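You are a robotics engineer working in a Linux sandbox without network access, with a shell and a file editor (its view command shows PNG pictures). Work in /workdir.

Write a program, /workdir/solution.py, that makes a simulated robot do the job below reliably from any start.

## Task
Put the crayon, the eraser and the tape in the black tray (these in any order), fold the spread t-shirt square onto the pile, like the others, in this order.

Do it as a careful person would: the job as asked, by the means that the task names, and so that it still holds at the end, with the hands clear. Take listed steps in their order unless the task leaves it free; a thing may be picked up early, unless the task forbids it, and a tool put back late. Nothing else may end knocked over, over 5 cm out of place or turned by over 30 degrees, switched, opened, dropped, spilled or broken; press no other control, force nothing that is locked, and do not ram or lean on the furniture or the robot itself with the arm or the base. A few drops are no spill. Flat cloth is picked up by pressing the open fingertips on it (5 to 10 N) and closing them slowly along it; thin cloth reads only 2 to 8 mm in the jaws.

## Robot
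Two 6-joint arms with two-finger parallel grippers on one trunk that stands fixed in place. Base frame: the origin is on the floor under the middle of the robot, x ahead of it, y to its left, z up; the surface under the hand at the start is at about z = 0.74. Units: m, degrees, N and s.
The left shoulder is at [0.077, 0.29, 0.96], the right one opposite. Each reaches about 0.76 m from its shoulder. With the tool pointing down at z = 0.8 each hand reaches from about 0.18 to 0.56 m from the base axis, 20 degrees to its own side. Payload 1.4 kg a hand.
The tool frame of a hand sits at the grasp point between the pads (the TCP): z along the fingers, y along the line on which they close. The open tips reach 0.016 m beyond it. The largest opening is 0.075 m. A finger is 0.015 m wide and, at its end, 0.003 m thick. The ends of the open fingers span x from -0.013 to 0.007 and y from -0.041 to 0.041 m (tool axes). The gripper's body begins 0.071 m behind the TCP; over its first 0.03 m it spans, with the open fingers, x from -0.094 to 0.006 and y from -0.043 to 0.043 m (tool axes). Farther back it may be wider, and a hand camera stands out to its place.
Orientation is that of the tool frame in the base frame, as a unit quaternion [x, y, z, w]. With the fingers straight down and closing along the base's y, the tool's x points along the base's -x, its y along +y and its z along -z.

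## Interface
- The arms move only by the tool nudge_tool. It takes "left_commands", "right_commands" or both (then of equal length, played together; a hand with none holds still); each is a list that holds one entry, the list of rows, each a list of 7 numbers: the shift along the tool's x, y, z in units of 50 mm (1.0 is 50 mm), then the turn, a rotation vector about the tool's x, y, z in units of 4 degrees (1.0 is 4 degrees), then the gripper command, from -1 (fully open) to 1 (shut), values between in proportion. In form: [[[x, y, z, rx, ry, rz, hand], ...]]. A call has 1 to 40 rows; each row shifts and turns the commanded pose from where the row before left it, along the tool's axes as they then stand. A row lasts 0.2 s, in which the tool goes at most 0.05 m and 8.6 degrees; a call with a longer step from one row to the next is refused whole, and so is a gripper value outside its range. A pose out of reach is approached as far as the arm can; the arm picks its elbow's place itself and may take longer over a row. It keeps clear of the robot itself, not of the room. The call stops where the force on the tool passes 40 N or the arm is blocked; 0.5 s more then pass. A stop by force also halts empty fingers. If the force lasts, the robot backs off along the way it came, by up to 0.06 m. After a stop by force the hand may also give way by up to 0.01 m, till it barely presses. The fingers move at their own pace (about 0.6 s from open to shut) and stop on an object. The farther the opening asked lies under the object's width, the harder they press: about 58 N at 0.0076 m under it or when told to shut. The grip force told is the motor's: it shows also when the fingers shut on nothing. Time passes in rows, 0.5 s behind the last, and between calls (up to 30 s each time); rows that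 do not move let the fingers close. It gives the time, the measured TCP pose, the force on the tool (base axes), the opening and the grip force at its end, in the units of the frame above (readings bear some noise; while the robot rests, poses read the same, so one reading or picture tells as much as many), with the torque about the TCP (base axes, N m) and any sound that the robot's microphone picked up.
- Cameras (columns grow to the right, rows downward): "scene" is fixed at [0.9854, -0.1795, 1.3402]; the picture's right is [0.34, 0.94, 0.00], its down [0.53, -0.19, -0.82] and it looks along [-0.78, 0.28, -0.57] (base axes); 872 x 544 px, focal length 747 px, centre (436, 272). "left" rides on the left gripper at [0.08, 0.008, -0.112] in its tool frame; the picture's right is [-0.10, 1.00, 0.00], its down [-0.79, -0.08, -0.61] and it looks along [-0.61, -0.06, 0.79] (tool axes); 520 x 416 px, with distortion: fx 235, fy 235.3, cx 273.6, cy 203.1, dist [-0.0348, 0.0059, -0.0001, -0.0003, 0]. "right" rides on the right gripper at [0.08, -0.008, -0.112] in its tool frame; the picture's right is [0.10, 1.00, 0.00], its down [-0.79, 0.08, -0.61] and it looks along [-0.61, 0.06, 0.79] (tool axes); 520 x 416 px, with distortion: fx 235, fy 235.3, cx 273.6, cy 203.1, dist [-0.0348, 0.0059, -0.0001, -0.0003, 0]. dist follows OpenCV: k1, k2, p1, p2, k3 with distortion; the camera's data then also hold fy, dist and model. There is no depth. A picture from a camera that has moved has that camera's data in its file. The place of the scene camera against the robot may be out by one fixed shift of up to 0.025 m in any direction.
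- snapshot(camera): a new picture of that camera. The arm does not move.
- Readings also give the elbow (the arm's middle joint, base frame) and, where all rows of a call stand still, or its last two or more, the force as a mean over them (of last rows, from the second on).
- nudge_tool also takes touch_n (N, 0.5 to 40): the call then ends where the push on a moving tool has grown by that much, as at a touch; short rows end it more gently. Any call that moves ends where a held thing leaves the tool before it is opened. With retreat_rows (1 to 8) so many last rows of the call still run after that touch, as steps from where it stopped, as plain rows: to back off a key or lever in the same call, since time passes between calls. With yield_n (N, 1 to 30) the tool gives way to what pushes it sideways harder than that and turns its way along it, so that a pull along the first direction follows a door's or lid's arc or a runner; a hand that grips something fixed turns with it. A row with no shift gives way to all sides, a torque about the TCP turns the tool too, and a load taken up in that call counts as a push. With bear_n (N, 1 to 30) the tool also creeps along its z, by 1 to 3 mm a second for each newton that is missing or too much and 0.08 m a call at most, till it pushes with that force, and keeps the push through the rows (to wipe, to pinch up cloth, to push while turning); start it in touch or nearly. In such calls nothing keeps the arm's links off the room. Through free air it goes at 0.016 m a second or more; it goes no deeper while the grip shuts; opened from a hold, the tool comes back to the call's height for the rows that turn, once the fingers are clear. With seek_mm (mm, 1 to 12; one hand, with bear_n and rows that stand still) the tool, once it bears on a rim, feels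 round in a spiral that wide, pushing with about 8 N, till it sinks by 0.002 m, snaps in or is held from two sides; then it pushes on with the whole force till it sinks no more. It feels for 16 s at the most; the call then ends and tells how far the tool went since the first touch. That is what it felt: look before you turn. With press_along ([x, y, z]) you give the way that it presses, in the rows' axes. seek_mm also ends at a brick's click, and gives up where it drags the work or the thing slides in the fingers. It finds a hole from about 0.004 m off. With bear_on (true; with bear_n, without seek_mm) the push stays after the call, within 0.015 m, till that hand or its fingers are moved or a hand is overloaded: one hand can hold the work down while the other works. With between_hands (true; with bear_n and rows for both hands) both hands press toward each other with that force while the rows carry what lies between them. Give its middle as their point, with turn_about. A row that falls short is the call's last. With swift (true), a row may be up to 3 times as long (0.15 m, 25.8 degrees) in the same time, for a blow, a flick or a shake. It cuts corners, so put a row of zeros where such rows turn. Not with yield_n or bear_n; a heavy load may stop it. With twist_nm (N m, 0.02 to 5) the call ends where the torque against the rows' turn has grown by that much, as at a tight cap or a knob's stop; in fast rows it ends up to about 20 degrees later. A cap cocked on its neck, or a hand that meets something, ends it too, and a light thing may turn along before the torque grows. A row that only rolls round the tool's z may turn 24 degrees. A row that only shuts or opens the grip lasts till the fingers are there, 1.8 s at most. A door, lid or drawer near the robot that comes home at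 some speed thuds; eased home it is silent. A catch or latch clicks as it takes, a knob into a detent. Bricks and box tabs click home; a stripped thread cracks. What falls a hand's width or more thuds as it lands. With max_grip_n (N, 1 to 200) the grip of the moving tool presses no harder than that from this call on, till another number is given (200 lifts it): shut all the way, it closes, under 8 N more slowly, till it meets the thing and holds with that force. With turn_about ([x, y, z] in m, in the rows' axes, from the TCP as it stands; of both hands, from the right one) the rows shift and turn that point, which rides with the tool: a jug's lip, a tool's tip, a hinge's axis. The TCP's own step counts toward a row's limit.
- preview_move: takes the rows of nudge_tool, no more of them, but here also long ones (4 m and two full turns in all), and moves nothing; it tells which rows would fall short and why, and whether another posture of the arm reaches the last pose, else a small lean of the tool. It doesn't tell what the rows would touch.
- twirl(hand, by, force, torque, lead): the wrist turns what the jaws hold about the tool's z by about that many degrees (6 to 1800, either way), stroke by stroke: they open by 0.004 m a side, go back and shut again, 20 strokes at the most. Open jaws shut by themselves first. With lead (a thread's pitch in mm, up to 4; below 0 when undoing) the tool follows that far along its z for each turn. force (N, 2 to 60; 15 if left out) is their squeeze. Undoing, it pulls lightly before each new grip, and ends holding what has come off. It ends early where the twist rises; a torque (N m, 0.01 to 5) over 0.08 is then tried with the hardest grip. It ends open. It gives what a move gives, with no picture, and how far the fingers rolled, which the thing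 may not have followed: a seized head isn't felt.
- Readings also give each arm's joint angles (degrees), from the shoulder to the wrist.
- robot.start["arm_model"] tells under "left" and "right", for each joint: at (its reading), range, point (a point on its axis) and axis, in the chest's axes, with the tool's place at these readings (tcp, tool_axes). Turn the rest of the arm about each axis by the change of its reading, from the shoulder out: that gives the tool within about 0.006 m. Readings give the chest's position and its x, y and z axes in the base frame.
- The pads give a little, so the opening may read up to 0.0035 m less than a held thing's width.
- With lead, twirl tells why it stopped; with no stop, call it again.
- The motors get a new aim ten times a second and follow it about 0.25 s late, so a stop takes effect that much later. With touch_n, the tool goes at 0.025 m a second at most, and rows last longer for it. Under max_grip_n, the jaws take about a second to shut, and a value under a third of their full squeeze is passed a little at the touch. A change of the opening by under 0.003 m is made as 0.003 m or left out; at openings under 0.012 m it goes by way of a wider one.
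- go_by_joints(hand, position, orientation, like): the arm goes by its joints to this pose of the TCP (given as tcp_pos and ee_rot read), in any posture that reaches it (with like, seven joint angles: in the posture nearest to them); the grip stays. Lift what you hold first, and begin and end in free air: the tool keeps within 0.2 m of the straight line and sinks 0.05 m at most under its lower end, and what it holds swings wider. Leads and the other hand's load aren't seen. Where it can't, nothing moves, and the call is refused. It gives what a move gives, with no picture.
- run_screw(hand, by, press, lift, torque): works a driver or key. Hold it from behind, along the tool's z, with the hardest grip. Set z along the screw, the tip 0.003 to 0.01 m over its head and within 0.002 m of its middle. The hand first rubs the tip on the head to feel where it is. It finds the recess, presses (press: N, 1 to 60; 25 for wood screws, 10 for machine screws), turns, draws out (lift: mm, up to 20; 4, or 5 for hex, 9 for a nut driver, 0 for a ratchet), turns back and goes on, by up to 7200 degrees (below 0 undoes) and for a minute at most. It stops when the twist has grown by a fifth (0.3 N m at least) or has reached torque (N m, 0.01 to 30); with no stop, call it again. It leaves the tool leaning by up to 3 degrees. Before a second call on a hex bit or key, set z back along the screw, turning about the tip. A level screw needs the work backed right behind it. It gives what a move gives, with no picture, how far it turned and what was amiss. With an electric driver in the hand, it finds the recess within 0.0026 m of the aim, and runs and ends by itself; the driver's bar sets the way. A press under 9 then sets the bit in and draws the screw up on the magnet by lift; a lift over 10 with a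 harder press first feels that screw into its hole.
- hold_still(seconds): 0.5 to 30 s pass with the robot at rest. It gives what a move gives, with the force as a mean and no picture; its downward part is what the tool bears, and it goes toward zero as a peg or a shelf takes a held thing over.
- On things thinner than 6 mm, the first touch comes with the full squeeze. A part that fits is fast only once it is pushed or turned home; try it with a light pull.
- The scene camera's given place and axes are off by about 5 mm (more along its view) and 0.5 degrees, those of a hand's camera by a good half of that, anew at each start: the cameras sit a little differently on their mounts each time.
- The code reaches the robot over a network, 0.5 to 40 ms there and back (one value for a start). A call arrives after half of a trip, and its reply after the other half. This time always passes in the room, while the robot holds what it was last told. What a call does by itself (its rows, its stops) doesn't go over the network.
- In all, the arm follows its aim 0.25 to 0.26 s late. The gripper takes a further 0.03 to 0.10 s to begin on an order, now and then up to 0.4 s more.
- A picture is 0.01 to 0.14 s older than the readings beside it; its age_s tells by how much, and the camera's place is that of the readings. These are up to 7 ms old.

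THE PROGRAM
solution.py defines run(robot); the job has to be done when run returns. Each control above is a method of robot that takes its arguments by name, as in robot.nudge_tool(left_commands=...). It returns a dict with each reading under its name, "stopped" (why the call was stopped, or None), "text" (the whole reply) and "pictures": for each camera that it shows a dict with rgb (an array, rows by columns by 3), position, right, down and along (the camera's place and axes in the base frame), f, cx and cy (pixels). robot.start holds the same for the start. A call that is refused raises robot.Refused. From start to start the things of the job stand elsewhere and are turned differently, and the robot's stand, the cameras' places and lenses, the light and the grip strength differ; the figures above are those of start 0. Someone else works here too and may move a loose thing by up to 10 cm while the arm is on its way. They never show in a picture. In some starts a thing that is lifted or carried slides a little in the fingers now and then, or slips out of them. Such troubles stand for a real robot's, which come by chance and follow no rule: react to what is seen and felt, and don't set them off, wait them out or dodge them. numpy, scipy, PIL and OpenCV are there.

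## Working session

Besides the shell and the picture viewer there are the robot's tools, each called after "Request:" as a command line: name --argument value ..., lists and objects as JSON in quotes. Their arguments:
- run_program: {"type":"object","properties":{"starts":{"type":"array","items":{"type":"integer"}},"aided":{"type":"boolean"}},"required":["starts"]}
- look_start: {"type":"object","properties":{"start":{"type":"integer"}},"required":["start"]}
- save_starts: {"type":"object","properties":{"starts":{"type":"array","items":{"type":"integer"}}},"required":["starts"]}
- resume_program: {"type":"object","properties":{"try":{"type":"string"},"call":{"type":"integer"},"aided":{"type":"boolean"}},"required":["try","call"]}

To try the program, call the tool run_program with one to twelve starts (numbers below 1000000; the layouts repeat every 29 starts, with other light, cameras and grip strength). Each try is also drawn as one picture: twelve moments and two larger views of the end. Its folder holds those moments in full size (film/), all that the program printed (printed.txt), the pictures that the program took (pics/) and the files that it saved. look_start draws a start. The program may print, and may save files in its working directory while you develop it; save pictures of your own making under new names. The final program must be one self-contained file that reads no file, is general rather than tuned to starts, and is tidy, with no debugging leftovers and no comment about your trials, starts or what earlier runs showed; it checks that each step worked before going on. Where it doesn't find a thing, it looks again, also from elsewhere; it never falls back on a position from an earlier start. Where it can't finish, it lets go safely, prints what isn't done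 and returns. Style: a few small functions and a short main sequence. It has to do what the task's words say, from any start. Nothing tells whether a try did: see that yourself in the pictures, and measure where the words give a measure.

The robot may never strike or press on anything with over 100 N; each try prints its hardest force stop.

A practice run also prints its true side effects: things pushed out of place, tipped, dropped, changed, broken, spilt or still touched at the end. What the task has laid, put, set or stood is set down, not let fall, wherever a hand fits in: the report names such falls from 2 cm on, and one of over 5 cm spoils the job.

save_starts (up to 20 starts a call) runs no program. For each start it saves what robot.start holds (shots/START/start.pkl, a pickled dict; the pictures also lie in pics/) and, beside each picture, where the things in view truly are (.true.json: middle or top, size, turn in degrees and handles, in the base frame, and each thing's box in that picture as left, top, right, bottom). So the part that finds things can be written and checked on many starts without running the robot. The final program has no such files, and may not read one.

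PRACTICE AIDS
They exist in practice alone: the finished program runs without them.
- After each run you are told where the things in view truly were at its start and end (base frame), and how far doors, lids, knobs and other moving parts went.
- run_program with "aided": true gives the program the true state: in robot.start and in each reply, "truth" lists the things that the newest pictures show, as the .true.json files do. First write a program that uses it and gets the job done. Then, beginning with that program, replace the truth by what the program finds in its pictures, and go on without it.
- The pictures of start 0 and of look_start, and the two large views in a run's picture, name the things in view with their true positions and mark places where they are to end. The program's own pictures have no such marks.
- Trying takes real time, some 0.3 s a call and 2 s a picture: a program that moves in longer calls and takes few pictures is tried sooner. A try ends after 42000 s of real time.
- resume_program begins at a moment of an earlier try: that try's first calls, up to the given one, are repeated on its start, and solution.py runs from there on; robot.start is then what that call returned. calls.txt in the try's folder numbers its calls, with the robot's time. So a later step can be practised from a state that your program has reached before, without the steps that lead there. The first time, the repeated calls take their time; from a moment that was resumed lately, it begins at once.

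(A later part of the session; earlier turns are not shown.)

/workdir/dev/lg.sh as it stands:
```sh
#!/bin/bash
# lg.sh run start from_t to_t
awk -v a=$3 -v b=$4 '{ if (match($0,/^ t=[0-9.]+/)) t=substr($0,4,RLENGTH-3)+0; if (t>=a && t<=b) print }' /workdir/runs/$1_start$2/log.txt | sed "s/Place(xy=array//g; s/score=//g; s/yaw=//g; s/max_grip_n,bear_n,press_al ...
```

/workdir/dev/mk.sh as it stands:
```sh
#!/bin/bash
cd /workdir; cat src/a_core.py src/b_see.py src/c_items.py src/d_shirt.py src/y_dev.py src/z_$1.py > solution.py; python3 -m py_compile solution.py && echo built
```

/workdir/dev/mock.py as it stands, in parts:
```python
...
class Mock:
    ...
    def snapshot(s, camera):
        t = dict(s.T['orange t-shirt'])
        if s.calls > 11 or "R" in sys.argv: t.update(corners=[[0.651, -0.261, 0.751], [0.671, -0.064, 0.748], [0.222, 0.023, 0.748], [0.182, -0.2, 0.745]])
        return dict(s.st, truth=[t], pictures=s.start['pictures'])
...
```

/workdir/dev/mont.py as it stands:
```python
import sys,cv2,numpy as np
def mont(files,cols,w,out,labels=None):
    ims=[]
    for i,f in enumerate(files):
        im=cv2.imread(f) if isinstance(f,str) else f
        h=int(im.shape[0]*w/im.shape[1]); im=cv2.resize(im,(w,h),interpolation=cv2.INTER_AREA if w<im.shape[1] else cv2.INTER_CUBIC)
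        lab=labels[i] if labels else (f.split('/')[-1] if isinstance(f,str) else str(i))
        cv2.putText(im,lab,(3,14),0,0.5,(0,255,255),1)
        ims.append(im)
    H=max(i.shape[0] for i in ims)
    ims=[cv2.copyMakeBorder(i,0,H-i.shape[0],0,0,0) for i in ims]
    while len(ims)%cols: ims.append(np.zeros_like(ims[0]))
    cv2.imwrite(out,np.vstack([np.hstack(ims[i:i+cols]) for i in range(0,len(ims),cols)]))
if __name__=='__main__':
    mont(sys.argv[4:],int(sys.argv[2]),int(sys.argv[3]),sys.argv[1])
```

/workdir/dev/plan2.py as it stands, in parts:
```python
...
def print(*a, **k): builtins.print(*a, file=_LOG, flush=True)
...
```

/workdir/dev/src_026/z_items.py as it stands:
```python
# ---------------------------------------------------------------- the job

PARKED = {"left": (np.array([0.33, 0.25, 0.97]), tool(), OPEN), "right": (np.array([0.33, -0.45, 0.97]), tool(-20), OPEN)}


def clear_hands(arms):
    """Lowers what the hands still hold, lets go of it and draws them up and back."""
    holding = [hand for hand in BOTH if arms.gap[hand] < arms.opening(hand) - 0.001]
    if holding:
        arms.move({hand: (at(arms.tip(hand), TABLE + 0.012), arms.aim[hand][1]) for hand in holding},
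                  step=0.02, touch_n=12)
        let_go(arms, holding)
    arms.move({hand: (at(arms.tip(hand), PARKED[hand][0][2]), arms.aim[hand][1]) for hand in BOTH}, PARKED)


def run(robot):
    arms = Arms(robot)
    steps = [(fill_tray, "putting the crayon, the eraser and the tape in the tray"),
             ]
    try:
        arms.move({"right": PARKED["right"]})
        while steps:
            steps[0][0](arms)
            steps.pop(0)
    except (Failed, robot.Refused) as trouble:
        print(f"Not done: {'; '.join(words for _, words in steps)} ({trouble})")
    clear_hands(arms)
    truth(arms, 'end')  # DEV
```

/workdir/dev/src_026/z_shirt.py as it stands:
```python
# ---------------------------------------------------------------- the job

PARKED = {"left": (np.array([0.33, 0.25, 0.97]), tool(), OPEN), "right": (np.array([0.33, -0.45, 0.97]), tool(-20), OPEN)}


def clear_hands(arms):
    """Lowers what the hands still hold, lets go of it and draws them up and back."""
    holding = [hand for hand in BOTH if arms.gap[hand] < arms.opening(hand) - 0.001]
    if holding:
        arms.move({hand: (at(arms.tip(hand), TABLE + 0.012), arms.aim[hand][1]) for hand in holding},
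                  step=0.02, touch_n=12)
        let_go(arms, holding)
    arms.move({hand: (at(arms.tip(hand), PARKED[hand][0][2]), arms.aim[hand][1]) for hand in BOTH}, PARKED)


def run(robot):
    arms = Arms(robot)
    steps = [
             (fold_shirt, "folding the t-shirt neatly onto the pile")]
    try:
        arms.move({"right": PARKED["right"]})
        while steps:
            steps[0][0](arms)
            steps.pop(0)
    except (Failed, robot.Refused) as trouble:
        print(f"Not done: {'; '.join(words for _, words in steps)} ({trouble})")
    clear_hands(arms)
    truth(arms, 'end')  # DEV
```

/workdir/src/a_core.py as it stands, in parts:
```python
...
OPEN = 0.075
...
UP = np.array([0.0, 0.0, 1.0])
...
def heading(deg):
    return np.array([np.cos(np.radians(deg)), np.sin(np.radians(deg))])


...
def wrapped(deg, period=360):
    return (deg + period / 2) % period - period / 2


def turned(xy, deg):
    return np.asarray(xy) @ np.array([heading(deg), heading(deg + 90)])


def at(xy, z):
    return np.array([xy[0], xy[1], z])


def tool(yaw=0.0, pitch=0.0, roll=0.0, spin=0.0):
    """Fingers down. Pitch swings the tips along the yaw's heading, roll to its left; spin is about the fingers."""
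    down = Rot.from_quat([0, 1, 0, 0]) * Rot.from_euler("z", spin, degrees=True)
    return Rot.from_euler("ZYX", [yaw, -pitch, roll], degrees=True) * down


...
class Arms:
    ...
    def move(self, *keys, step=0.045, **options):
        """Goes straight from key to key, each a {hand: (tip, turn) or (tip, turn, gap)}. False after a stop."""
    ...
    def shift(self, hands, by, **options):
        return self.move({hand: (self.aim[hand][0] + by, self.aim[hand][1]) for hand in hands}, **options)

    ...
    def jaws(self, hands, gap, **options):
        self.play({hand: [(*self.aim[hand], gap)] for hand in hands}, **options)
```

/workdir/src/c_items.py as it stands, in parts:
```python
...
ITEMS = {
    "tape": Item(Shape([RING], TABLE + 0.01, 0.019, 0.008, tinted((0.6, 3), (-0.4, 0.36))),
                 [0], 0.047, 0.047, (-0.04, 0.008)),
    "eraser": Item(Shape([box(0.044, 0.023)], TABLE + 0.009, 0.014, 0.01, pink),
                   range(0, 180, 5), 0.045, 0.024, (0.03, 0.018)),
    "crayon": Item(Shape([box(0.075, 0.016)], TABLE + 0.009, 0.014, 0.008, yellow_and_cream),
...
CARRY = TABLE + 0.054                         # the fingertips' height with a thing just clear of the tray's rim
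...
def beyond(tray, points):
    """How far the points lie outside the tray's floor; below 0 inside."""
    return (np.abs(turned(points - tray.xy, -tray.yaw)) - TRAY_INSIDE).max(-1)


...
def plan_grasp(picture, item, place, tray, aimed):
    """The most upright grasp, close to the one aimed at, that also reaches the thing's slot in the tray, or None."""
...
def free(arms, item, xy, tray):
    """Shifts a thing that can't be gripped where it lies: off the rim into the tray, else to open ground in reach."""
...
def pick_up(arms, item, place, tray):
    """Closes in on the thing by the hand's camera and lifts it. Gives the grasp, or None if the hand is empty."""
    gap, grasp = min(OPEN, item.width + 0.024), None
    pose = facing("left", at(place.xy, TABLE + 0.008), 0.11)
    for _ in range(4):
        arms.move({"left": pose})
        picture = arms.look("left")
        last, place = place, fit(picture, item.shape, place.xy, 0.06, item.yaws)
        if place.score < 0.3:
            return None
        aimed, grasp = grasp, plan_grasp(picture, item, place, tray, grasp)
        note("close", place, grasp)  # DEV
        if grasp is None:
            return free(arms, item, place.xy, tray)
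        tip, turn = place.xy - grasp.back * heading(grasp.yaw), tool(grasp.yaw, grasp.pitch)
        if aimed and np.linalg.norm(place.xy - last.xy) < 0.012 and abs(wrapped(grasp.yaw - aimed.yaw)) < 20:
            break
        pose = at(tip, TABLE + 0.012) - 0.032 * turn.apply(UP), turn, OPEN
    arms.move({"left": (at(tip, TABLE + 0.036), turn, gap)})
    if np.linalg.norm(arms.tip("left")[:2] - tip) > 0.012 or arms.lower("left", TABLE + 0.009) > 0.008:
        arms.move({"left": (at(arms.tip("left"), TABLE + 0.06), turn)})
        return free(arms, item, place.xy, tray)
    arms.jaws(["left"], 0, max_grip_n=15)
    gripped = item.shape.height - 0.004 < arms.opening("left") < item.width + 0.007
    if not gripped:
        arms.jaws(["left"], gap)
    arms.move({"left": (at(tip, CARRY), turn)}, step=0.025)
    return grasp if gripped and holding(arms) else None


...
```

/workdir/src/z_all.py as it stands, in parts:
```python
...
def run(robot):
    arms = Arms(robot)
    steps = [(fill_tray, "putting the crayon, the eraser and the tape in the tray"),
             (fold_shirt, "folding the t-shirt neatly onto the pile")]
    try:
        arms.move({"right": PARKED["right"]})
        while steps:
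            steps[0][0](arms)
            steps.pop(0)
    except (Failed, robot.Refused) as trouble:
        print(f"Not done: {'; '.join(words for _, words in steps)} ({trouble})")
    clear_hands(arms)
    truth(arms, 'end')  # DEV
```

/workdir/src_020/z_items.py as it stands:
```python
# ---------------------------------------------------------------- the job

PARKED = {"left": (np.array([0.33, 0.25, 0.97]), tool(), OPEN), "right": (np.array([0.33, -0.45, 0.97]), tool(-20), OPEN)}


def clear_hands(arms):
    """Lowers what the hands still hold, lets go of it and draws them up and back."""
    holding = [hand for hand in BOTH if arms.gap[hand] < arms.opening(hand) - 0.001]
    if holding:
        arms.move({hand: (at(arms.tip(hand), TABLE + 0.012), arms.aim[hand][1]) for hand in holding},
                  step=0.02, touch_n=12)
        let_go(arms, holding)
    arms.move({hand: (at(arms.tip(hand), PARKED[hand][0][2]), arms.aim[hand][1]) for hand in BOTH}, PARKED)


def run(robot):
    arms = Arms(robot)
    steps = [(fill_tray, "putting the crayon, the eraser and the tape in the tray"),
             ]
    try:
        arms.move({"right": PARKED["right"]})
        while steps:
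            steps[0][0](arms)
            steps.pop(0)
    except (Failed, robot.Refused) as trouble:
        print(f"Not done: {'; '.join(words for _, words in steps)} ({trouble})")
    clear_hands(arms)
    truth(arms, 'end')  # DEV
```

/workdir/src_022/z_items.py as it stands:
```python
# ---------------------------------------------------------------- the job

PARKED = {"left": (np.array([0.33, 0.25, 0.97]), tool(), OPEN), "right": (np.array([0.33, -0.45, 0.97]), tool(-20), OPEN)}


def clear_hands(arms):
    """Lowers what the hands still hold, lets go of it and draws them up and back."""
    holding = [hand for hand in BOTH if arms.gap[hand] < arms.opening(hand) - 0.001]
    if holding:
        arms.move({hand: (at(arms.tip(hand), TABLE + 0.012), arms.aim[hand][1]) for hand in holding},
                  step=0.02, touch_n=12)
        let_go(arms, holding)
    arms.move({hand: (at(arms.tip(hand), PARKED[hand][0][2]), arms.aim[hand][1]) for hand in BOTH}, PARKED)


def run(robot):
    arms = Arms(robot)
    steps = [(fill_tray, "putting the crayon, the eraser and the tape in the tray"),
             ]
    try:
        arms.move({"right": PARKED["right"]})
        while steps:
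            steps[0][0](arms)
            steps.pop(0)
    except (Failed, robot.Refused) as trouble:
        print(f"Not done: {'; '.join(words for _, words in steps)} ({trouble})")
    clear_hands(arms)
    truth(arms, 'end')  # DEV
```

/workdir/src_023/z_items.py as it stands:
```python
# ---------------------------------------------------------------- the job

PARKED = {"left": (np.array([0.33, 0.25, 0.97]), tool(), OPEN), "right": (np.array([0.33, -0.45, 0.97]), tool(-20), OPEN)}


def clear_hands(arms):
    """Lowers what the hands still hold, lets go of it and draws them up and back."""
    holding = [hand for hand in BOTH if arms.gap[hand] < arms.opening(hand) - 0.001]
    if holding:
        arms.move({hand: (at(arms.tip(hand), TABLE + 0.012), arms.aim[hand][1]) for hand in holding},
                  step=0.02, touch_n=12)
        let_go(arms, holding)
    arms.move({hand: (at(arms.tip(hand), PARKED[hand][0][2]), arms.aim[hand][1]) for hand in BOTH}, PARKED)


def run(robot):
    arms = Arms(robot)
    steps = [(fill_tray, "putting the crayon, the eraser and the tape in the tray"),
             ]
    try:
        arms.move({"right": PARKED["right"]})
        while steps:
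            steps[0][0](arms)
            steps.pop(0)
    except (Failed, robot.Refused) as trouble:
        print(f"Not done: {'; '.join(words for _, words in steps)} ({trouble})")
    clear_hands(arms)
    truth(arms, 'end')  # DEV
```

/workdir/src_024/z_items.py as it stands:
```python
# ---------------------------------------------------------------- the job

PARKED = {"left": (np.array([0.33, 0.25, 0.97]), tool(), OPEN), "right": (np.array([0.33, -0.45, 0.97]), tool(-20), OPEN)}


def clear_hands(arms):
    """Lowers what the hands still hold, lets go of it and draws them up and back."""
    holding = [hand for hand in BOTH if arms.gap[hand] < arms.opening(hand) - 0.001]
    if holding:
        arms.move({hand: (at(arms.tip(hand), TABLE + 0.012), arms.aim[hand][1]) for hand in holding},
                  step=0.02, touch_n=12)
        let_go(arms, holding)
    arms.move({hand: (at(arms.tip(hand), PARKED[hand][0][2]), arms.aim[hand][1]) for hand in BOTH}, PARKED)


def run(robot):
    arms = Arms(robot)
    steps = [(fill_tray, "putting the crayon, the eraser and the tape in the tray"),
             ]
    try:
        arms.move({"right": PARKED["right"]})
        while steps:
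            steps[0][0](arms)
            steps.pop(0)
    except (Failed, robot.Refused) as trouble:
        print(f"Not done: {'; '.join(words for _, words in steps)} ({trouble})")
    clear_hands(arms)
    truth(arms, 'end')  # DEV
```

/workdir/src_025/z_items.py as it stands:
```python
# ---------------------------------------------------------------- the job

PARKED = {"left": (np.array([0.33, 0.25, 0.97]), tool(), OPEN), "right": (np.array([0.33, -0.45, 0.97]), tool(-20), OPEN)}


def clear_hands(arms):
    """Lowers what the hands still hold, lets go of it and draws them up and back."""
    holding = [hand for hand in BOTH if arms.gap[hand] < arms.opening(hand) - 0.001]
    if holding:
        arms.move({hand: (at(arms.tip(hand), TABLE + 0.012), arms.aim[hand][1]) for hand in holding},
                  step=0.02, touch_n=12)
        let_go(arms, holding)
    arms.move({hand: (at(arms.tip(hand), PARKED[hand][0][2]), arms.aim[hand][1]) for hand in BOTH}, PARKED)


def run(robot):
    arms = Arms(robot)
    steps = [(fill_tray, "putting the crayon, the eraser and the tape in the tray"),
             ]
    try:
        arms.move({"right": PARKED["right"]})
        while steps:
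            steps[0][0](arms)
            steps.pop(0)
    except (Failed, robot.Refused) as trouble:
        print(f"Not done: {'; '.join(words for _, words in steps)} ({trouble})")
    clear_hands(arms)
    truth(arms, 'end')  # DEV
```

```bash
cd /workdir; dev/lg.sh 029 146 0 400 170 | grep -vE "^search tray|^over tray|^in tray|NOTE stopped" | head -90
```

```text
 t=118.0 r n=1 tip=[ 0.3304 -0.4498 0.97 ] err=[0.4 0.2 0. ] F=[-3.6, 1.9, -0.7] op=0.075 gf=0.0 
 t=119.3 l n=4 tip=[0.4005 0.1517 0.9628] err=[0.5 1.7 2.8] F=[-5.8, 2.5, -1.3] op=0.0745 gf=0.1 
 t=122.0 l n=3 tip=[0.4629 0.2308 0.943 ] err=[ 1.4 -3.2 3.3] F=[-6.3, 0.3, -2.2] op=0.0745 gf=0.0 
 t=124.7 l n=3 tip=[0.4016 0.1504 0.9634] err=[1.6 0.4 3.4] F=[-1.9, 0.6, -1.5] op=0.0745 gf=0.0 
search crayon [0.4 0.15] ([0.374, 0.206]), 155.0, 0.6746)
 t=127.0 l n=3 tip=[0.3707 0.206 0.8595] err=[-3.3 0. 1.5] F=[4.0, -0.6, 0.2] op=0.0745 gf=0.0 
close ([0.388, 0.194]), 155.0, 0.6199) Grasp(335.0, pitch=0, back=0.0255)
 t=129.3 l n=4 tip=[0.3633 0.2037 0.7886] err=[-1.6 -1.1 4.6] F=[1.3, 0.2, 1.2] op=0.0745 gf=0.0 
close ([0.402, 0.188]), 155.0, 0.5840) None
 t=135.5 l n=1 tip=[0.3633 0.2038 0.788 ] err=[-1.6 -1. 4. ] F=[0.4, 0.2, 0.3] op=0.0 gf=0.1 
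 t=136.8 l n=4 tip=[0.4 0.1865 0.8017] err=[-2. -1.5 1.7] F=[1.9, -0.3, -0.5] op=0.0 gf=0.2 
 t=138.5 l n=5 tip=[0.4008 0.1863 0.7875] err=[-1.2 -1.7 31.5] F=[1.2, 0.6, 2.7] op=0.0 gf=0.1 touch_n
 t=139.6 l n=4 tip=[0.401 0.1863 0.7876] err=[-1. -1.7 31.6] F=[2.6, -0.8, 2.2] op=0.0 gf=0.1 touch_n
 t=140.7 l n=3 tip=[0.4135 0.1954 0.7875] err=[-4. -2.1 -0.1] F=[-3.6, 0.1, 4.0] op=0.0 gf=0.1 bear_n,press_along
 t=141.6 l n=2 tip=[0.4146 0.1959 0.8302] err=[ 1.1 0.6 -7.3] F=[0.3, 0.3, -1.2] op=0.0 gf=0.1 
 t=142.9 l n=4 tip=[0.4467 0.2306 0.9627] err=[-0.3 -3.4 3.9] F=[1.6, -0.2, -0.6] op=0.075 gf=0.0 
 t=145.2 l n=1 tip=[0.4565 0.2358 0.9429] err=[-1. 1.8 3.2] F=[-6.0, 0.1, -1.6] op=0.075 gf=0.0 
 t=147.9 l n=3 tip=[0.4027 0.1531 0.957 ] err=[ 2.7 3.1 -3. ] F=[-2.2, 1.0, -1.9] op=0.075 gf=0.2 
search crayon [0.4 0.15] ([0.374, 0.214]), 160.0, 0.6596)
 t=150.2 l n=3 tip=[0.3717 0.2135 0.8601] err=[-2.3 -0.5 2.1] F=[2.5, -1.0, 0.6] op=0.075 gf=0.1 
close ([0.39, 0.2 ]), 160.0, 0.5932) Grasp(340.0, pitch=0, back=0.0255)
 t=152.3 l n=3 tip=[0.3627 0.2075 0.7865] err=[-3.3 -1.2 2.5] F=[0.2, 0.2, 1.9] op=0.075 gf=0.0 
close ([0.406, 0.196]), 155.0, 0.5840) None
 t=158.5 l n=1 tip=[0.3624 0.2076 0.7855] err=[-3.6 -1.1 1.5] F=[0.0, -0.4, -0.1] op=0.0004 gf=0.1 
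 t=159.6 l n=3 tip=[0.4041 0.1958 0.8026] err=[-1.9 -0.2 2.6] F=[-4.0, 1.2, 0.1] op=0.0004 gf=0.1 
 t=161.2 l n=5 tip=[0.4037 0.1951 0.7877] err=[-2.3 -0.9 31.7] F=[-0.1, 0.7, 2.1] op=0.0004 gf=0.0 touch_n
 t=162.3 l n=4 tip=[0.4037 0.1953 0.7876] err=[-2.3 -0.7 31.6] F=[-0.2, 0.0, 2.0] op=0.0004 gf=0.1 touch_n
 t=163.4 l n=3 tip=[0.4169 0.2033 0.7872] err=[-3.9 -2.5 -0.4] F=[-2.9, 0.0, 3.2] op=0.0004 gf=0.9 bear_n,press_along
 t=164.3 l n=2 tip=[0.417 0.202 0.8306] err=[ 0.1 -1.3 -6.6] F=[0.1, -0.1, -1.7] op=0.0004 gf=0.0 
 t=165.7 l n=4 tip=[0.446 0.2354 0.9563] err=[ 1. 1.4 -2.5] F=[-0.5, 0.1, -2.6] op=0.0745 gf=0.1 
 t=167.8 l n=1 tip=[0.4576 0.236 0.9414] err=[0.1 2. 1.7] F=[-3.9, 0.4, -0.7] op=0.0745 gf=0.0 
 t=170.5 l n=3 tip=[0.4024 0.1519 0.9613] err=[2.4 1.9 1.3] F=[2.9, -1.7, 1.0] op=0.0745 gf=0.1 
search crayon [0.4 0.15] ([0.376, 0.218]), 165.0, 0.6806)
 t=172.8 l n=3 tip=[0.3771 0.2224 0.8613] err=[1.1 4.4 3.3] F=[5.2, -0.7, 0.8] op=0.0745 gf=0.1 
close ([0.39 , 0.206]), 165.0, 0.5760) Grasp(345.0, pitch=0, back=0.0255)
 t=174.7 l n=2 tip=[0.3662 0.207 0.7853] err=[ 0.9 -5.6 1.3] F=[0.2, 0.1, 1.7] op=0.0745 gf=0.0 
close ([0.41 , 0.202]), 160.0, 0.6180) None
 t=181.3 l n=1 tip=[0.3659 0.2076 0.7844] err=[-0.4 0.6 -0.9] F=[-0.2, 0.1, -0.2] op=0.0 gf=0.0 
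 t=182.2 l n=2 tip=[0.409 0.2041 0.7983] err=[-1. 2.1 -1.7] F=[-4.6, -0.1, 0.4] op=0.0 gf=0.0 
 t=183.6 l n=5 tip=[0.4077 0.2045 0.7879] err=[-2.3 2.5 31.9] F=[-0.3, -0.9, 2.7] op=0.0 gf=0.0 touch_n
 t=184.7 l n=4 tip=[0.4074 0.2042 0.7879] err=[-2.6 2.2 31.9] F=[0.3, -0.2, 1.9] op=0.0 gf=0.1 touch_n
 t=185.8 l n=3 tip=[0.4242 0.213 0.7854] err=[-0.7 -0.9 -2.5] F=[-3.5, -0.1, 0.8] op=0.0 gf=0.0 bear_n,press_along
 t=186.7 l n=2 tip=[0.4237 0.2123 0.8321] err=[-0.5 -0.7 -3.3] F=[-0.4, 0.5, -1.4] op=0.0 gf=0.0 
 t=187.8 l n=3 tip=[0.4432 0.2319 0.9521] err=[-1.8 -2.1 -6.7] F=[-2.1, 0.2, -2.2] op=0.0748 gf=0.0 
 t=190.0 l n=1 tip=[0.4585 0.237 0.9413] err=[0.9 1. 1.6] F=[-7.0, 1.1, -2.7] op=0.0748 gf=0.0 
 t=192.7 l n=3 tip=[0.4027 0.1543 0.9607] err=[2.7 4.3 0.7] F=[-3.4, 1.5, -1.8] op=0.0748 gf=0.0 
search crayon [0.4 0.15] ([0.376, 0.224]), 170.0, 0.6589)
 t=195.0 l n=3 tip=[0.374 0.2228 0.8571] err=[-2. -1.2 -0.9] F=[4.4, -1.3, -0.5] op=0.0748 gf=0.1 
close ([0.392, 0.212]), 165.0, 0.5915) Grasp(345.0, pitch=0, back=0.0255)
 t=197.0 l n=2 tip=[0.3667 0.2176 0.7876] err=[-0.7 -1. 3.6] F=[-0.4, -0.2, 1.5] op=0.0748 gf=0.2 
close ([0.41 , 0.208]), 165.0, 0.5875) Grasp(345.0, pitch=0, back=0)
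 t=198.8 l n=1 tip=[0.4105 0.2061 0.7882] err=[ 0.5 -1.9 4.2] F=[-4.8, 1.1, 1.3] op=0.0748 gf=0.1 
close ([0.398, 0.214]), 165.0, 0.5796) Grasp(345.0, pitch=0, back=0.0255)
 t=200.5 l n=1 tip=[0.3741 0.2187 0.789 ] err=[ 0.8 -1.9 5. ] F=[3.0, -0.3, -0.8] op=0.0748 gf=0.1 
close ([0.408, 0.21 ]), 165.0, 0.5979) Grasp(345.0, pitch=0, back=0)
 t=202.3 l n=1 tip=[0.4079 0.2101 0.7771] err=[-0.1 0.1 1.1] F=[-1.6, -0.2, 0.4] op=0.0657 gf=0.0 
 t=203.5 l n=3 tip=[0.4056 0.2104 0.7712] err=[-2.4 0.4 22.2] F=[2.5, -1.9, 2.6] op=0.0479 gf=0.6 touch_n
 t=204.5 l n=3 tip=[0.4058 0.2099 0.7712] err=[-2.2 -0.1 22.2] F=[3.6, -0.7, 3.7] op=0.0418 gf=0.0 touch_n
 t=205.2 l n=1 tip=[0.4061 0.2106 0.7966] err=[ 0.4 0.7 -3.4] F=[-0.7, -0.2, -1.7] op=0.0418 gf=0.1 
 t=208.1 l n=1 tip=[0.4063 0.2104 0.7979] err=[ 0.6 0.6 -2.1] F=[-0.2, 0.3, -0.5] op=0.0 gf=0.2 
 t=209.0 l n=2 tip=[0.408 0.2104 0.7979] err=[ 0. 0.4 -2.1] F=[-0.3, 0.0, 0.2] op=0.0 gf=0.0 
 t=210.4 l n=5 tip=[0.4085 0.2106 0.7879] err=[ 0.5 0.6 31.9] F=[0.1, 0.1, 2.4] op=0.0 gf=0.2 touch_n
 t=211.4 l n=4 tip=[0.4084 0.2109 0.7879] err=[ 0.4 0.9 31.9] F=[4.0, -0.5, 3.1] op=0.0 gf=0.4 touch_n
 t=212.5 l n=3 tip=[0.4256 0.2176 0.7849] err=[-1.2 -1.3 -3. ] F=[-3.4, 0.7, 1.4] op=0.0 gf=0.1 bear_n,press_along
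 t=213.4 l n=2 tip=[0.4231 0.218 0.8313] err=[-2.4 0.3 -3.6] F=[-2.0, 0.3, -1.0] op=0.0 gf=0.1 
 t=214.5 l n=3 tip=[0.4432 0.2334 0.9495] err=[-1.8 -2.6 -9.3] F=[-2.9, -0.8, -1.6] op=0.0745 gf=0.0 
 t=216.8 l n=1 tip=[0.4594 0.2422 0.9441] err=[1.9 1.9 4.4] F=[-6.4, -0.1, -2.8] op=0.0745 gf=0.0 
 t=219.6 l n=3 tip=[0.4034 0.1493 0.958 ] err=[ 3.4 -0.7 -2. ] F=[-1.0, 1.0, -1.5] op=0.0745 gf=0.1 
search crayon [0.4 0.15] ([0.376, 0.234]), 0.0, 0.6410)
 t=221.8 l n=3 tip=[0.3771 0.2322 0.8598] err=[ 1.1 -1.8 1.8] F=[4.0, -1.0, -0.2] op=0.0745 gf=0.0 
close ([0.388, 0.22 ]), 175.0, 0.6280) Grasp(355.0, pitch=0, back=0.0255)
 t=223.8 l n=2 tip=[0.3599 0.2228 0.7916] err=[-2.7 0.6 7.6] F=[0.1, -0.3, 1.8] op=0.0745 gf=0.1 
close ([0.41 , 0.218]), 175.0, 0.6144) Grasp(355.0, pitch=0, back=0)
 t=225.8 l n=2 tip=[0.4107 0.2157 0.7791] err=[ 0.7 -2.3 -4.9] F=[-3.8, 0.5, 0.9] op=0.0745 gf=0.0 
close ([0.402, 0.226]), 175.0, 0.5998) Grasp(355.0, pitch=0, back=0)
 t=228.1 l n=1 tip=[0.403 0.2283 0.7752] err=[ 1. 2.3 -0.8] F=[-4.1, 1.4, 1.1] op=0.0594 gf=0.0 
 t=229.2 l n=3 tip=[0.4029 0.227 0.772 ] err=[ 0.9 1. 23. ] F=[3.0, -0.2, 1.1] op=0.0414 gf=1.0 touch_n
 t=230.2 l n=3 tip=[0.4026 0.2269 0.7718] err=[ 0.6 0.9 22.8] F=[2.7, -0.2, 0.1] op=0.0414 gf=0.0 touch_n
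 t=230.9 l n=1 tip=[0.4005 0.2286 0.7981] err=[-2.1 1.6 -1.9] F=[-2.3, 1.0, -0.8] op=0.0414 gf=0.1 
 t=233.8 l n=1 tip=[0.4007 0.229 0.799 ] err=[-1.9 2.1 -1. ] F=[-0.7, 0.9, 0.3] op=0.0 gf=2.4 
 t=234.6 l n=1 tip=[0.4008 0.2281 0.7991] err=[-1.2 2.1 -0.9] F=[1.5, -0.8, -0.9] op=0.0 gf=2.1 
 t=236.1 l n=5 tip=[0.4001 0.2287 0.7874] err=[-1.9 2.7 31.4] F=[2.6, -0.1, 2.6] op=0.0 gf=2.2 touch_n
 t=237.2 l n=4 tip=[0.3991 0.2289 0.7879] err=[-2.9 2.9 31.9] F=[2.1, 0.2, 2.2] op=0.0 gf=2.5 touch_n
 t=238.4 l n=3 tip=[0.4141 0.2307 0.7874] err=[-4.7 -1.8 -0.5] F=[-4.1, 0.0, 6.7] op=0.0 gf=2.7 bear_n,press_along
 t=239.3 l n=2 tip=[0.42 0.2312 0.8327] err=[ 5.9 0.5 -4.7] F=[-2.3, -0.3, -0.9] op=0.0 gf=2.6 
 t=240.4 l n=3 tip=[0.4523 0.24 0.9576] err=[-4.2 2. -2.1] F=[-6.1, 0.3, -2.6] op=0.0745 gf=0.1 
 t=242.6 l n=1 tip=[0.4587 0.2405 0.9425] err=[1.2 0.2 2.8] F=[-0.3, 0.3, 1.3] op=0.0745 gf=0.1 
 t=245.2 l n=3 tip=[0.403 0.1487 0.9621] err=[ 3. -1.3 2.1] F=[5.4, -3.2, 2.2] op=0.0745 gf=0.1 
search crayon [0.4 0.15] ([0.376, 0.236]), 5.0, 0.6693)
 t=247.7 l n=4 tip=[0.3781 0.2349 0.8589] err=[ 2.1 -1.1 0.9] F=[3.8, -1.1, 1.1] op=0.0745 gf=0.1 
```

```bash
cd /workdir; python3 - <<'P'
def sub(path, old, new, n=1):
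    s=open(path).read(); assert s.count(old)==n,(path,old,s.count(old)); open(path,'w').write(s.replace(old,new))
c='src/c_items.py'
sub(c,'''    gap, grasp = min(OPEN, item.width + 0.024), None
''','''    gap, grasp, from_above = min(OPEN, item.width + 0.024), None, None
''')
sub(c,'''        aimed, grasp = grasp, plan_grasp(picture, item, place, tray, grasp)
''','''        from_above = from_above or place
        aimed, grasp = grasp, plan_grasp(picture, item, place, tray, grasp)
''')
sub(c,'return free(arms, item, place.xy, tray)','return free(arms, item, from_above.xy, tray)',2)
z=open('src/z_all.py').read()
open('src/z_items.py','w').write(z.replace('(fold_shirt, "folding the t-shirt neatly onto the pile")',''))
open('src/z_shirt.py','w').write(z.replace('(fill_tray, "putting the crayon, the eraser and the tape in the tray"),',''))
P
dev/mk.sh items
```

```text
built
```

Request:
resume_program --try "026_start146" --call 112 --aided true

```text
start 146: the program ran to its end; ended at 180 s after 59 calls; force stops 0; side effects: none; picture: runs/031_start146/film.png
truly, at the start (base frame, m): crayon middle [0.198, 0.061, 0.748], turned -98.0 degrees; black tray top [0.484, 0.238, 0.744], turned -89.0 degrees; eraser middle [0.331, 0.209, 0.748], turned 115.0 degrees; tape middle [0.434, 0.126, 0.749], turned -74.0 degrees; orange t-shirt middle [0.454, -0.17, 0.742], its own corners (two of the hem, then the upper outer ends) [[0.194, 0.012, 0.742], [0.194, -0.352, 0.743], [0.581, -0.445, 0.743], [0.581, 0.104, 0.743]], the middle of its top edge [0.678, -0.17, 0.742], 100% lying open; tray middle [0.484, 0.238, 0.754], turned -89.0 degrees
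truly, at the end (base frame, m): crayon middle [0.513, 0.218, 0.752], turned 2.0 degrees; black tray top [0.485, 0.238, 0.744], turned -88.0 degrees; eraser middle [0.518, 0.257, 0.752], turned -177.0 degrees; tape middle [0.446, 0.237, 0.753], turned -42.0 degrees; orange t-shirt middle [0.454, -0.17, 0.742], its own corners (two of the hem, then the upper outer ends) [[0.194, 0.012, 0.742], [0.194, -0.352, 0.743], [0.581, -0.445, 0.743], [0.581, 0.104, 0.743]], the middle of its top edge [0.678, -0.17, 0.742], 100% lying open; folded orange t-shirt middle [0.332, -0.486, 0.771], turned -89.0 degrees; folded orange t-shirt middle [0.329, -0.483, 0.75], turned -91.0 degrees; tray middle [0.485, 0.238, 0.754], turned -88.0 degrees
```

```bash
cd /workdir; cat src/z_items.py > src/z_stage.py; cat >> src/z_stage.py <<'E'


_set_down, _done = set_down, set()
def set_down(arms, item, tray, grasp):
    name = next(k for k, v in ITEMS.items() if v is item)
    if name in _done: return _set_down(arms, item, tray, grasp)
    _done.add(name)
    rng = np.random.default_rng(int(abs(arms.robot.start["left_tcp_pos"][0]) * 1e4) + len(_done))
    yaw = wrapped(tray.yaw, 180)
    spots = [((-0.08, rng.uniform(-0.03, 0.03)), 0), ((-0.068, rng.uniform(-0.03, 0.03)), 0), ((-0.092, rng.uniform(-0.03, 0.03)), 0),
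             ((rng.uniform(-0.06, 0), -0.055 - item.width / 2 - 0.003), 0), ((rng.uniform(-0.06, 0), -0.05), 25), ((-0.07, -0.05), 25)]
    spot, more = spots[rng.integers(len(spots))]
    xy = tray.xy + turned(spot, yaw) - grasp.back * heading(yaw + more)
    arms.move({"left": (at(xy, CARRY), tool(yaw + more, grasp.pitch))}, step=0.03)
    arms.jaws(["left"], OPEN)
    arms.shift(["left"], 0.06 * UP)
    r = arms.robot.snapshot(camera="scene")
    print("staged", name, np.round(spot, 3), more, [(t["centre"], t["yaw"], t.get("tilt")) for t in r["truth"] if t["name"] == name], arms.now["t"])
_free = free
def free(arms, item, xy, tray):
    print("  free", next(k for k, v in ITEMS.items() if v is item), xy.round(3), round(beyond(tray, xy), 3), arms.now["t"])
    _free(arms, item, xy, tray)
E
dev/mk.sh stage
```

```text
built
```

Request:
run_program --starts '[0,2,5,11,14,24]' --aided true

```text
start 0: the program ran to its end; ended at 364 s after 391 calls; force stops 0; side effects: eraser was let fall 2 cm into its place; picture: runs/032_start0/film.png
truly, at the start (base frame, m): crayon middle [0.361, 0.169, 0.748], turned -68.0 degrees; black tray top [0.516, 0.203, 0.744], turned -91.0 degrees; eraser middle [0.325, 0.063, 0.748], turned -96.0 degrees; tape middle [0.437, 0.051, 0.749], turned -114.0 degrees; orange t-shirt middle [0.454, -0.17, 0.742], its own corners (two of the hem, then the upper outer ends) [[0.194, 0.012, 0.742], [0.194, -0.352, 0.743], [0.581, -0.445, 0.743], [0.581, 0.104, 0.743]], the middle of its top edge [0.678, -0.17, 0.742], 100% lying open; tray middle [0.516, 0.203, 0.754], turned -91.0 degrees; folded orange t-shirt middle [0.332, -0.486, 0.771], turned -89.0 degrees; folded orange t-shirt middle [0.329, -0.483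, 0.75], turned -91.0 degrees
truly, at the end (base frame, m): crayon middle [0.454, 0.176, 0.776], turned -2.0 degrees; black tray top [0.516, 0.203, 0.744], turned -91.0 degrees; eraser middle [0.476, 0.173, 0.756], turned -5.0 degrees; tape middle [0.497, 0.214, 0.753], turned -83.0 degrees; orange t-shirt middle [0.454, -0.17, 0.742], its own corners (two of the hem, then the upper outer ends) [[0.194, 0.012, 0.742], [0.194, -0.352, 0.743], [0.581, -0.445, 0.742], [0.581, 0.104, 0.743]], the middle of its top edge [0.678, -0.17, 0.742], 100% lying open; folded orange t-shirt middle [0.332, -0.486, 0.771], turned -89.0 degrees; folded orange t-shirt middle [0.329, -0.483, 0.75], turned -91.0 degrees; tray middle [0.516, 0.203, 0.754], turned -91.0 degrees
staged tape [-0.07 -0.05] 25 [([0.497, 0.214, 0.753], -83.0, 180)] 25.6
staged eraser [-0.037 -0.05 ] 25 [([0.476, 0.173, 0.756], -5.0, 90)] 51.0
staged crayon [-0.068 -0.027] 0 [([0.454, 0.176, 0.776], -2.0, 0)] 74.5
Not done: putting the crayon, the eraser and the tape in the tray (eraser and crayon could not be put in the tray)

start 2: the program ran to its end; ended at 176 s after 163 calls; force stops 0; side effects: none; picture: runs/032_start2/film.png
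truly, at the start (base frame, m): crayon middle [0.397, 0.247, 0.748], turned -67.0 degrees; black tray top [0.622, 0.237, 0.744], turned -59.0 degrees; eraser middle [0.427, 0.073, 0.748], turned -82.0 degrees; tape middle [0.501, 0.099, 0.749], turned -68.0 degrees; orange t-shirt middle [0.504, -0.17, 0.742], its own corners (two of the hem, then the upper outer ends) [[0.244, 0.012, 0.742], [0.244, -0.352, 0.743], [0.631, -0.445, 0.743], [0.631, 0.104, 0.743]], the middle of its top edge [0.728, -0.17, 0.742], 100% lying open; tray middle [0.622, 0.237, 0.754], turned -59.0 degrees; folded orange t-shirt middle [0.382, -0.486, 0.771], turned -89.0 degrees; folded orange t-shirt middle [0.379, -0.483, 0.75], turned -91.0 degrees
truly, at the end (base frame, m): crayon middle [0.662, 0.229, 0.752], turned 30.0 degrees; black tray top [0.62, 0.239, 0.744], turned -60.0 degrees; eraser middle [0.606, 0.191, 0.756], turned -150.0 degrees; tape middle [0.608, 0.249, 0.753], turned 56.0 degrees; orange t-shirt middle [0.504, -0.17, 0.742], its own corners (two of the hem, then the upper outer ends) [[0.244, 0.012, 0.742], [0.244, -0.352, 0.743], [0.631, -0.445, 0.743], [0.631, 0.104, 0.743]], the middle of its top edge [0.728, -0.17, 0.742], 100% lying open; folded orange t-shirt middle [0.382, -0.486, 0.771], turned -89.0 degrees; folded orange t-shirt middle [0.379, -0.483, 0.75], turned -91.0 degrees; tray middle [0.62, 0.239, 0.754], turned -60.0 degrees
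staged tape [-0.008 -0.082] 0 [([0.668, 0.159, 0.749], -3.0, 0)] 28.1
staged eraser [-0.068 -0.016] 0 [([0.586, 0.2, 0.766], 52.0, 90)] 86.9
staged crayon [-0.092 -0.021] 0 [([0.543, 0.173, 0.766], 29.0, 30)] 113.1
  free crayon [0.556 0.176] 0.004 125.8

start 5: the program ran to its end; ended at 360 s after 329 calls; force stops 0; side effects: none; picture: runs/032_start5/film.png
truly, at the start (base frame, m): crayon middle [0.286, 0.127, 0.748], turned -77.0 degrees; black tray top [0.565, 0.278, 0.744], turned -98.0 degrees; eraser middle [0.41, 0.098, 0.748], turned -123.0 degrees; tape middle [0.332, 0.237, 0.749], turned -99.0 degrees; orange t-shirt middle [0.504, -0.12, 0.742], its own corners (two of the hem, then the upper outer ends) [[0.244, 0.062, 0.742], [0.244, -0.302, 0.743], [0.631, -0.395, 0.743], [0.631, 0.154, 0.743]], the middle of its top edge [0.728, -0.12, 0.742], 100% lying open; tray middle [0.565, 0.278, 0.754], turned -98.0 degrees; folded orange t-shirt middle [0.382, -0.436, 0.771], turned -89.0 degrees; folded orange t-shirt middle [0.379, -0.433, 0.75], turned -91.0 degrees
truly, at the end (base frame, m): crayon middle [0.396, 0.269, 0.748], turned -5.0 degrees; black tray top [0.516, 0.287, 0.744], turned -92.0 degrees; eraser middle [0.457, 0.299, 0.766], turned -177.0 degrees; tape middle [0.543, 0.284, 0.768], turned -108.0 degrees; orange t-shirt middle [0.504, -0.12, 0.742], its own corners (two of the hem, then the upper outer ends) [[0.244, 0.062, 0.742], [0.244, -0.302, 0.743], [0.631, -0.395, 0.743], [0.631, 0.154, 0.743]], the middle of its top edge [0.728, -0.12, 0.742], 100% lying open; folded orange t-shirt middle [0.382, -0.436, 0.771], turned -89.0 degrees; folded orange t-shirt middle [0.379, -0.433, 0.75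], turned -91.0 degrees; tray middle [0.516, 0.287, 0.754], turned -92.0 degrees
staged tape [-0.041 -0.05 ] 25 [([0.511, 0.204, 0.764], -8.0, 90)] 27.2
  free tape [0.516 0.194] 0.039 45.3
staged eraser [-0.08   0.005] 0 [([0.493, 0.296, 0.775], 174.0, 13)] 126.5
  free eraser [0.506 0.298] -0.01 157.1
  free eraser [0.504 0.284] -0.009 178.5
  free eraser [0.5   0.302] -0.011 200.4
  free eraser [0.486 0.302] -0.014 221.7
  free eraser [0.476 0.302] -0.015 242.4
  free eraser [0.466 0.302] -0.013 263.3
  free eraser [0.452 0.302] -0.007 284.1
staged crayon [-0.092 -0.01 ] 0 [([0.418, 0.273, 0.767], -2.0, 32)] 324.4
  free crayon [0.432 0.268] 0.013 342.9
Not done: putting the crayon, the eraser and the tape in the tray (crayon could not be put in the tray)

start 11: the program ran to its end; ended at 200 s after 193 calls; force stops 0; side effects: eraser was let fall 4 cm into its place; picture: runs/032_start11/film.png
truly, at the start (base frame, m): crayon middle [0.271, 0.13, 0.748], turned -84.0 degrees; black tray top [0.46, 0.307, 0.744], turned -77.0 degrees; eraser middle [0.349, 0.142, 0.748], turned -94.0 degrees; tape middle [0.435, 0.153, 0.749], turned -104.0 degrees; orange t-shirt middle [0.454, -0.12, 0.742], its own corners (two of the hem, then the upper outer ends) [[0.194, 0.062, 0.742], [0.194, -0.302, 0.743], [0.581, -0.395, 0.743], [0.581, 0.154, 0.743]], the middle of its top edge [0.678, -0.12, 0.742], 100% lying open; tray middle [0.46, 0.307, 0.754], turned -77.0 degrees; folded orange t-shirt middle [0.332, -0.436, 0.771], turned -89.0 degrees
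truly, at the end (base frame, m): crayon middle [0.426, 0.302, 0.771], turned 14.0 degrees; black tray top [0.459, 0.307, 0.744], turned -77.0 degrees; eraser middle [0.413, 0.264, 0.756], turned 16.0 degrees; tape middle [0.428, 0.31, 0.753], turned -62.0 degrees; orange t-shirt middle [0.454, -0.12, 0.742], its own corners (two of the hem, then the upper outer ends) [[0.194, 0.062, 0.742], [0.194, -0.302, 0.743], [0.581, -0.395, 0.743], [0.581, 0.154, 0.743]], the middle of its top edge [0.678, -0.12, 0.742], 100% lying open; folded orange t-shirt middle [0.332, -0.436, 0.771], turned -89.0 degrees; folded orange t-shirt middle [0.329, -0.433, 0.75], turned -91.0 degrees; tray middle [0.459, 0.307, 0.754], turned -77.0 degrees
staged tape [-0.092  0.001] 0 [] 25.9
staged eraser [-0.049 -0.05 ] 25 [([0.414, 0.263, 0.756], 15.0, 90)] 84.8
staged crayon [-0.08   0.002] 0 [([0.388, 0.292, 0.776], 13.0, 7)] 116.0
  free crayon [0.396 0.29 ] -0.01 133.1
  free crayon [0.408 0.29 ] -0.022 158.3
  free crayon [0.422 0.294] -0.035 183.6

start 14: the program ran to its end; ended at 151 s after 145 calls; force stops 0; side effects: none; picture: runs/032_start14/film.png
truly, at the start (base frame, m): crayon middle [0.32, 0.197, 0.748], turned -114.0 degrees; black tray top [0.581, 0.304, 0.744], turned -93.0 degrees; eraser middle [0.433, 0.162, 0.748], turned -102.0 degrees; tape middle [0.493, 0.16, 0.749], turned -88.0 degrees; orange t-shirt middle [0.504, -0.12, 0.742], its own corners (two of the hem, then the upper outer ends) [[0.244, 0.062, 0.742], [0.244, -0.302, 0.743], [0.631, -0.395, 0.743], [0.631, 0.154, 0.743]], the middle of its top edge [0.728, -0.12, 0.742], 100% lying open; tray middle [0.581, 0.304, 0.754], turned -93.0 degrees
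truly, at the end (base frame, m): crayon middle [0.603, 0.282, 0.752], turned 180.0 degrees; black tray top [0.581, 0.304, 0.744], turned -93.0 degrees; eraser middle [0.62, 0.318, 0.752], turned -1.0 degrees; tape middle [0.55, 0.309, 0.753], turned 46.0 degrees; orange t-shirt middle [0.504, -0.12, 0.742], its own corners (two of the hem, then the upper outer ends) [[0.244, 0.062, 0.742], [0.244, -0.302, 0.743], [0.631, -0.395, 0.743], [0.631, 0.154, 0.743]], the middle of its top edge [0.728, -0.12, 0.742], 100% lying open; folded orange t-shirt middle [0.382, -0.436, 0.771], turned -89.0 degrees; folded orange t-shirt middle [0.379, -0.433, 0.75], turned -91.0 degrees; tray middle [0.581, 0.304, 0.754], turned -93.0 degrees
staged tape [-0.034 -0.05 ] 25 [([0.553, 0.305, 0.753], 46.0, 180)] 27.8
staged eraser [-0.08  -0.025] 0 [] 52.5
staged crayon [-0.092  0.003] 0 [([0.482, 0.316, 0.766], 178.0, 30)] 113.8

start 24: the program ran to its end; ended at 222 s after 213 calls; force stops 0; side effects: none; picture: runs/032_start24/film.png
truly, at the start (base frame, m): crayon middle [0.291, 0.251, 0.748], turned 142.0 degrees; black tray top [0.517, 0.316, 0.744], turned -102.0 degrees; eraser middle [0.276, 0.175, 0.748], turned -73.0 degrees; tape middle [0.442, 0.195, 0.749], turned -66.0 degrees; orange t-shirt middle [0.454, -0.07, 0.742], its own corners (two of the hem, then the upper outer ends) [[0.194, 0.112, 0.742], [0.194, -0.252, 0.743], [0.581, -0.345, 0.743], [0.581, 0.204, 0.743]], the middle of its top edge [0.678, -0.07, 0.742], 100% lying open; tray middle [0.517, 0.316, 0.754], turned -102.0 degrees; folded orange t-shirt middle [0.332, -0.386, 0.771], turned -89.0 degrees; folded orange t-shirt middle [0.329, -0.383, 0.75], turned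 -91.0 degrees
truly, at the end (base frame, m): crayon middle [0.543, 0.29, 0.752], turned 169.0 degrees; black tray top [0.517, 0.317, 0.744], turned -102.0 degrees; eraser middle [0.56, 0.329, 0.752], turned -12.0 degrees; tape middle [0.482, 0.332, 0.753], turned -105.0 degrees; orange t-shirt middle [0.454, -0.07, 0.742], its own corners (two of the hem, then the upper outer ends) [[0.194, 0.112, 0.742], [0.194, -0.252, 0.743], [0.581, -0.345, 0.743], [0.581, 0.204, 0.743]], the middle of its top edge [0.678, -0.07, 0.742], 100% lying open; folded orange t-shirt middle [0.332, -0.386, 0.771], turned -89.0 degrees; folded orange t-shirt middle [0.329, -0.383, 0.75], turned -91.0 degrees; tray middle [0.517, 0.317, 0.754], turned -102.0 degrees
staged tape [-0.092 -0.024] 0 [] 26.2
staged eraser [-0.07 -0.05] 25 [([0.432, 0.232, 0.748], -39.0, 180)] 86.0
staged crayon [-0.023 -0.05 ] 25 [([0.486, 0.267, 0.776], -166.0, 0)] 142.4
  free crayon [0.492 0.264] 0.006 152.4
  free crayon [0.488 0.246] 0.024 174.4
```

```bash
cd /workdir; dev/lg.sh 032 5 176 225 170 | grep -vE "^search tray|NOTE stopped" | sed 's/^in tray.*eraser/eraser/' | head -50; python3 - <<'P'
import glob,cv2,sys,json
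sys.path.insert(0,'dev')
from mont import mont
mont(sorted(glob.glob('runs/032_start5/film/*.png'))[3:11],4,436,'dev/m1.png')
P
```

```text
 t=177.4 l n=5 tip=[0.4975 0.3104 0.8616] err=[-0.5 0.4 3.6] F=[-8.3, 0.3, -1.0] op=0.0746 gf=0.2 
close ([0.504, 0.284]), 90.0, 0.5446) None
 t=183.6 l n=1 tip=[0.4978 0.3099 0.8604] err=[-0.2 -0.1 2.4] F=[-0.2, 0.8, -0.1] op=0.0 gf=0.1 
 t=184.6 l n=2 tip=[0.5048 0.283 0.8047] err=[ 0.8 -1. 4.7] F=[-0.4, -0.2, 1.9] op=0.0 gf=0.0 
 t=187.0 l n=5 tip=[0.5042 0.2828 0.7701] err=[ 0.2 -1.2 14.1] F=[-4.9, 0.3, 0.6] op=0.0 gf=0.0 touch_n
 t=188.1 l n=2 tip=[0.5025 0.283 0.768 ] err=[-1.5 -1. 12. ] F=[-1.7, 0.1, 0.0] op=0.0 gf=0.1 touch_n
 t=189.3 l n=3 tip=[0.5217 0.281 0.7676] err=[-0.7 0.4 -0.4] F=[-7.8, -0.2, 5.0] op=0.0 gf=0.1 bear_n,press_along
 t=190.2 l n=2 tip=[0.523 0.2813 0.8113] err=[ 1.3 0.3 -6.3] F=[3.2, -0.4, -0.9] op=0.0 gf=0.1 
 t=191.5 l n=4 tip=[0.5244 0.2754 0.9551] err=[ 0.2 -0.6 -0.1] F=[3.3, 0.8, -0.6] op=0.0749 gf=0.0 
 t=193.8 l n=1 tip=[0.5216 0.279 0.9372] err=[-0.9 0.1 1.5] F=[8.5, -1.0, 2.3] op=0.0749 gf=0.1 
over tray ([0.562, 0.278]), 174.0, 0.7723)
eraser', 'crayon']
 t=196.7 l n=4 tip=[0.4018 0.1499 0.9607] err=[ 1.8 -0.1 0.7] F=[5.5, -2.1, 1.0] op=0.0749 gf=0.1 
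search eraser [0.4 0.15] ([0.492, 0.31 ]), 75.0, 0.5221)
 t=199.4 l n=5 tip=[0.4911 0.3094 0.8618] err=[-0.9 -0.6 3.8] F=[-7.4, 0.9, -0.3] op=0.0749 gf=0.1 
close ([0.5 , 0.302]), 90.0, 0.5390) None
 t=205.8 l n=1 tip=[0.4904 0.3092 0.8589] err=[-1.6 -0.8 0.9] F=[5.5, -0.1, 0.9] op=0.0 gf=0.1 
 t=206.8 l n=2 tip=[0.501 0.3022 0.8051] err=[1. 0.2 5.1] F=[-1.0, 0.6, 1.4] op=0.0 gf=0.0 
 t=209.3 l n=5 tip=[0.5009 0.3026 0.7571] err=[-0.1 0.3 1.1] F=[-5.0, -0.8, 2.3] op=0.0 gf=0.0 touch_n
 t=210.4 l n=3 tip=[0.5186 0.296 0.7534] err=[-1.1 1. -2.6] F=[-6.8, -0.1, 1.8] op=0.0 gf=0.1 bear_n,press_along
 t=211.3 l n=2 tip=[0.5171 0.2969 0.7965] err=[-1.5 0.9 -6.9] F=[-0.5, 0.6, -1.2] op=0.0 gf=0.1 
 t=212.7 l n=4 tip=[0.5166 0.2772 0.9552] err=[ 0.3 -0.8 -0. ] F=[1.0, 0.3, -1.6] op=0.0746 gf=0.0 
 t=215.0 l n=1 tip=[0.5166 0.2809 0.9407] err=[-0.2 -0.2 3.1] F=[-7.7, 0.4, -3.1] op=0.0746 gf=0.2 
over tray ([0.546, 0.282]), 178.0, 0.7760)
eraser', 'crayon']
 t=217.9 l n=4 tip=[0.4006 0.1498 0.9606] err=[ 0.6 -0.2 0.6] F=[5.0, -1.8, 1.3] op=0.0746 gf=0.0 
search eraser [0.4 0.15] ([0.476, 0.31 ]), 80.0, 0.5161)
 t=220.6 l n=5 tip=[0.4743 0.3098 0.8622] err=[-1.7 -0.2 4.2] F=[-0.2, -0.2, 0.3] op=0.0746 gf=0.1 
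close ([0.486, 0.302]), 70.0, 0.5035) None
```

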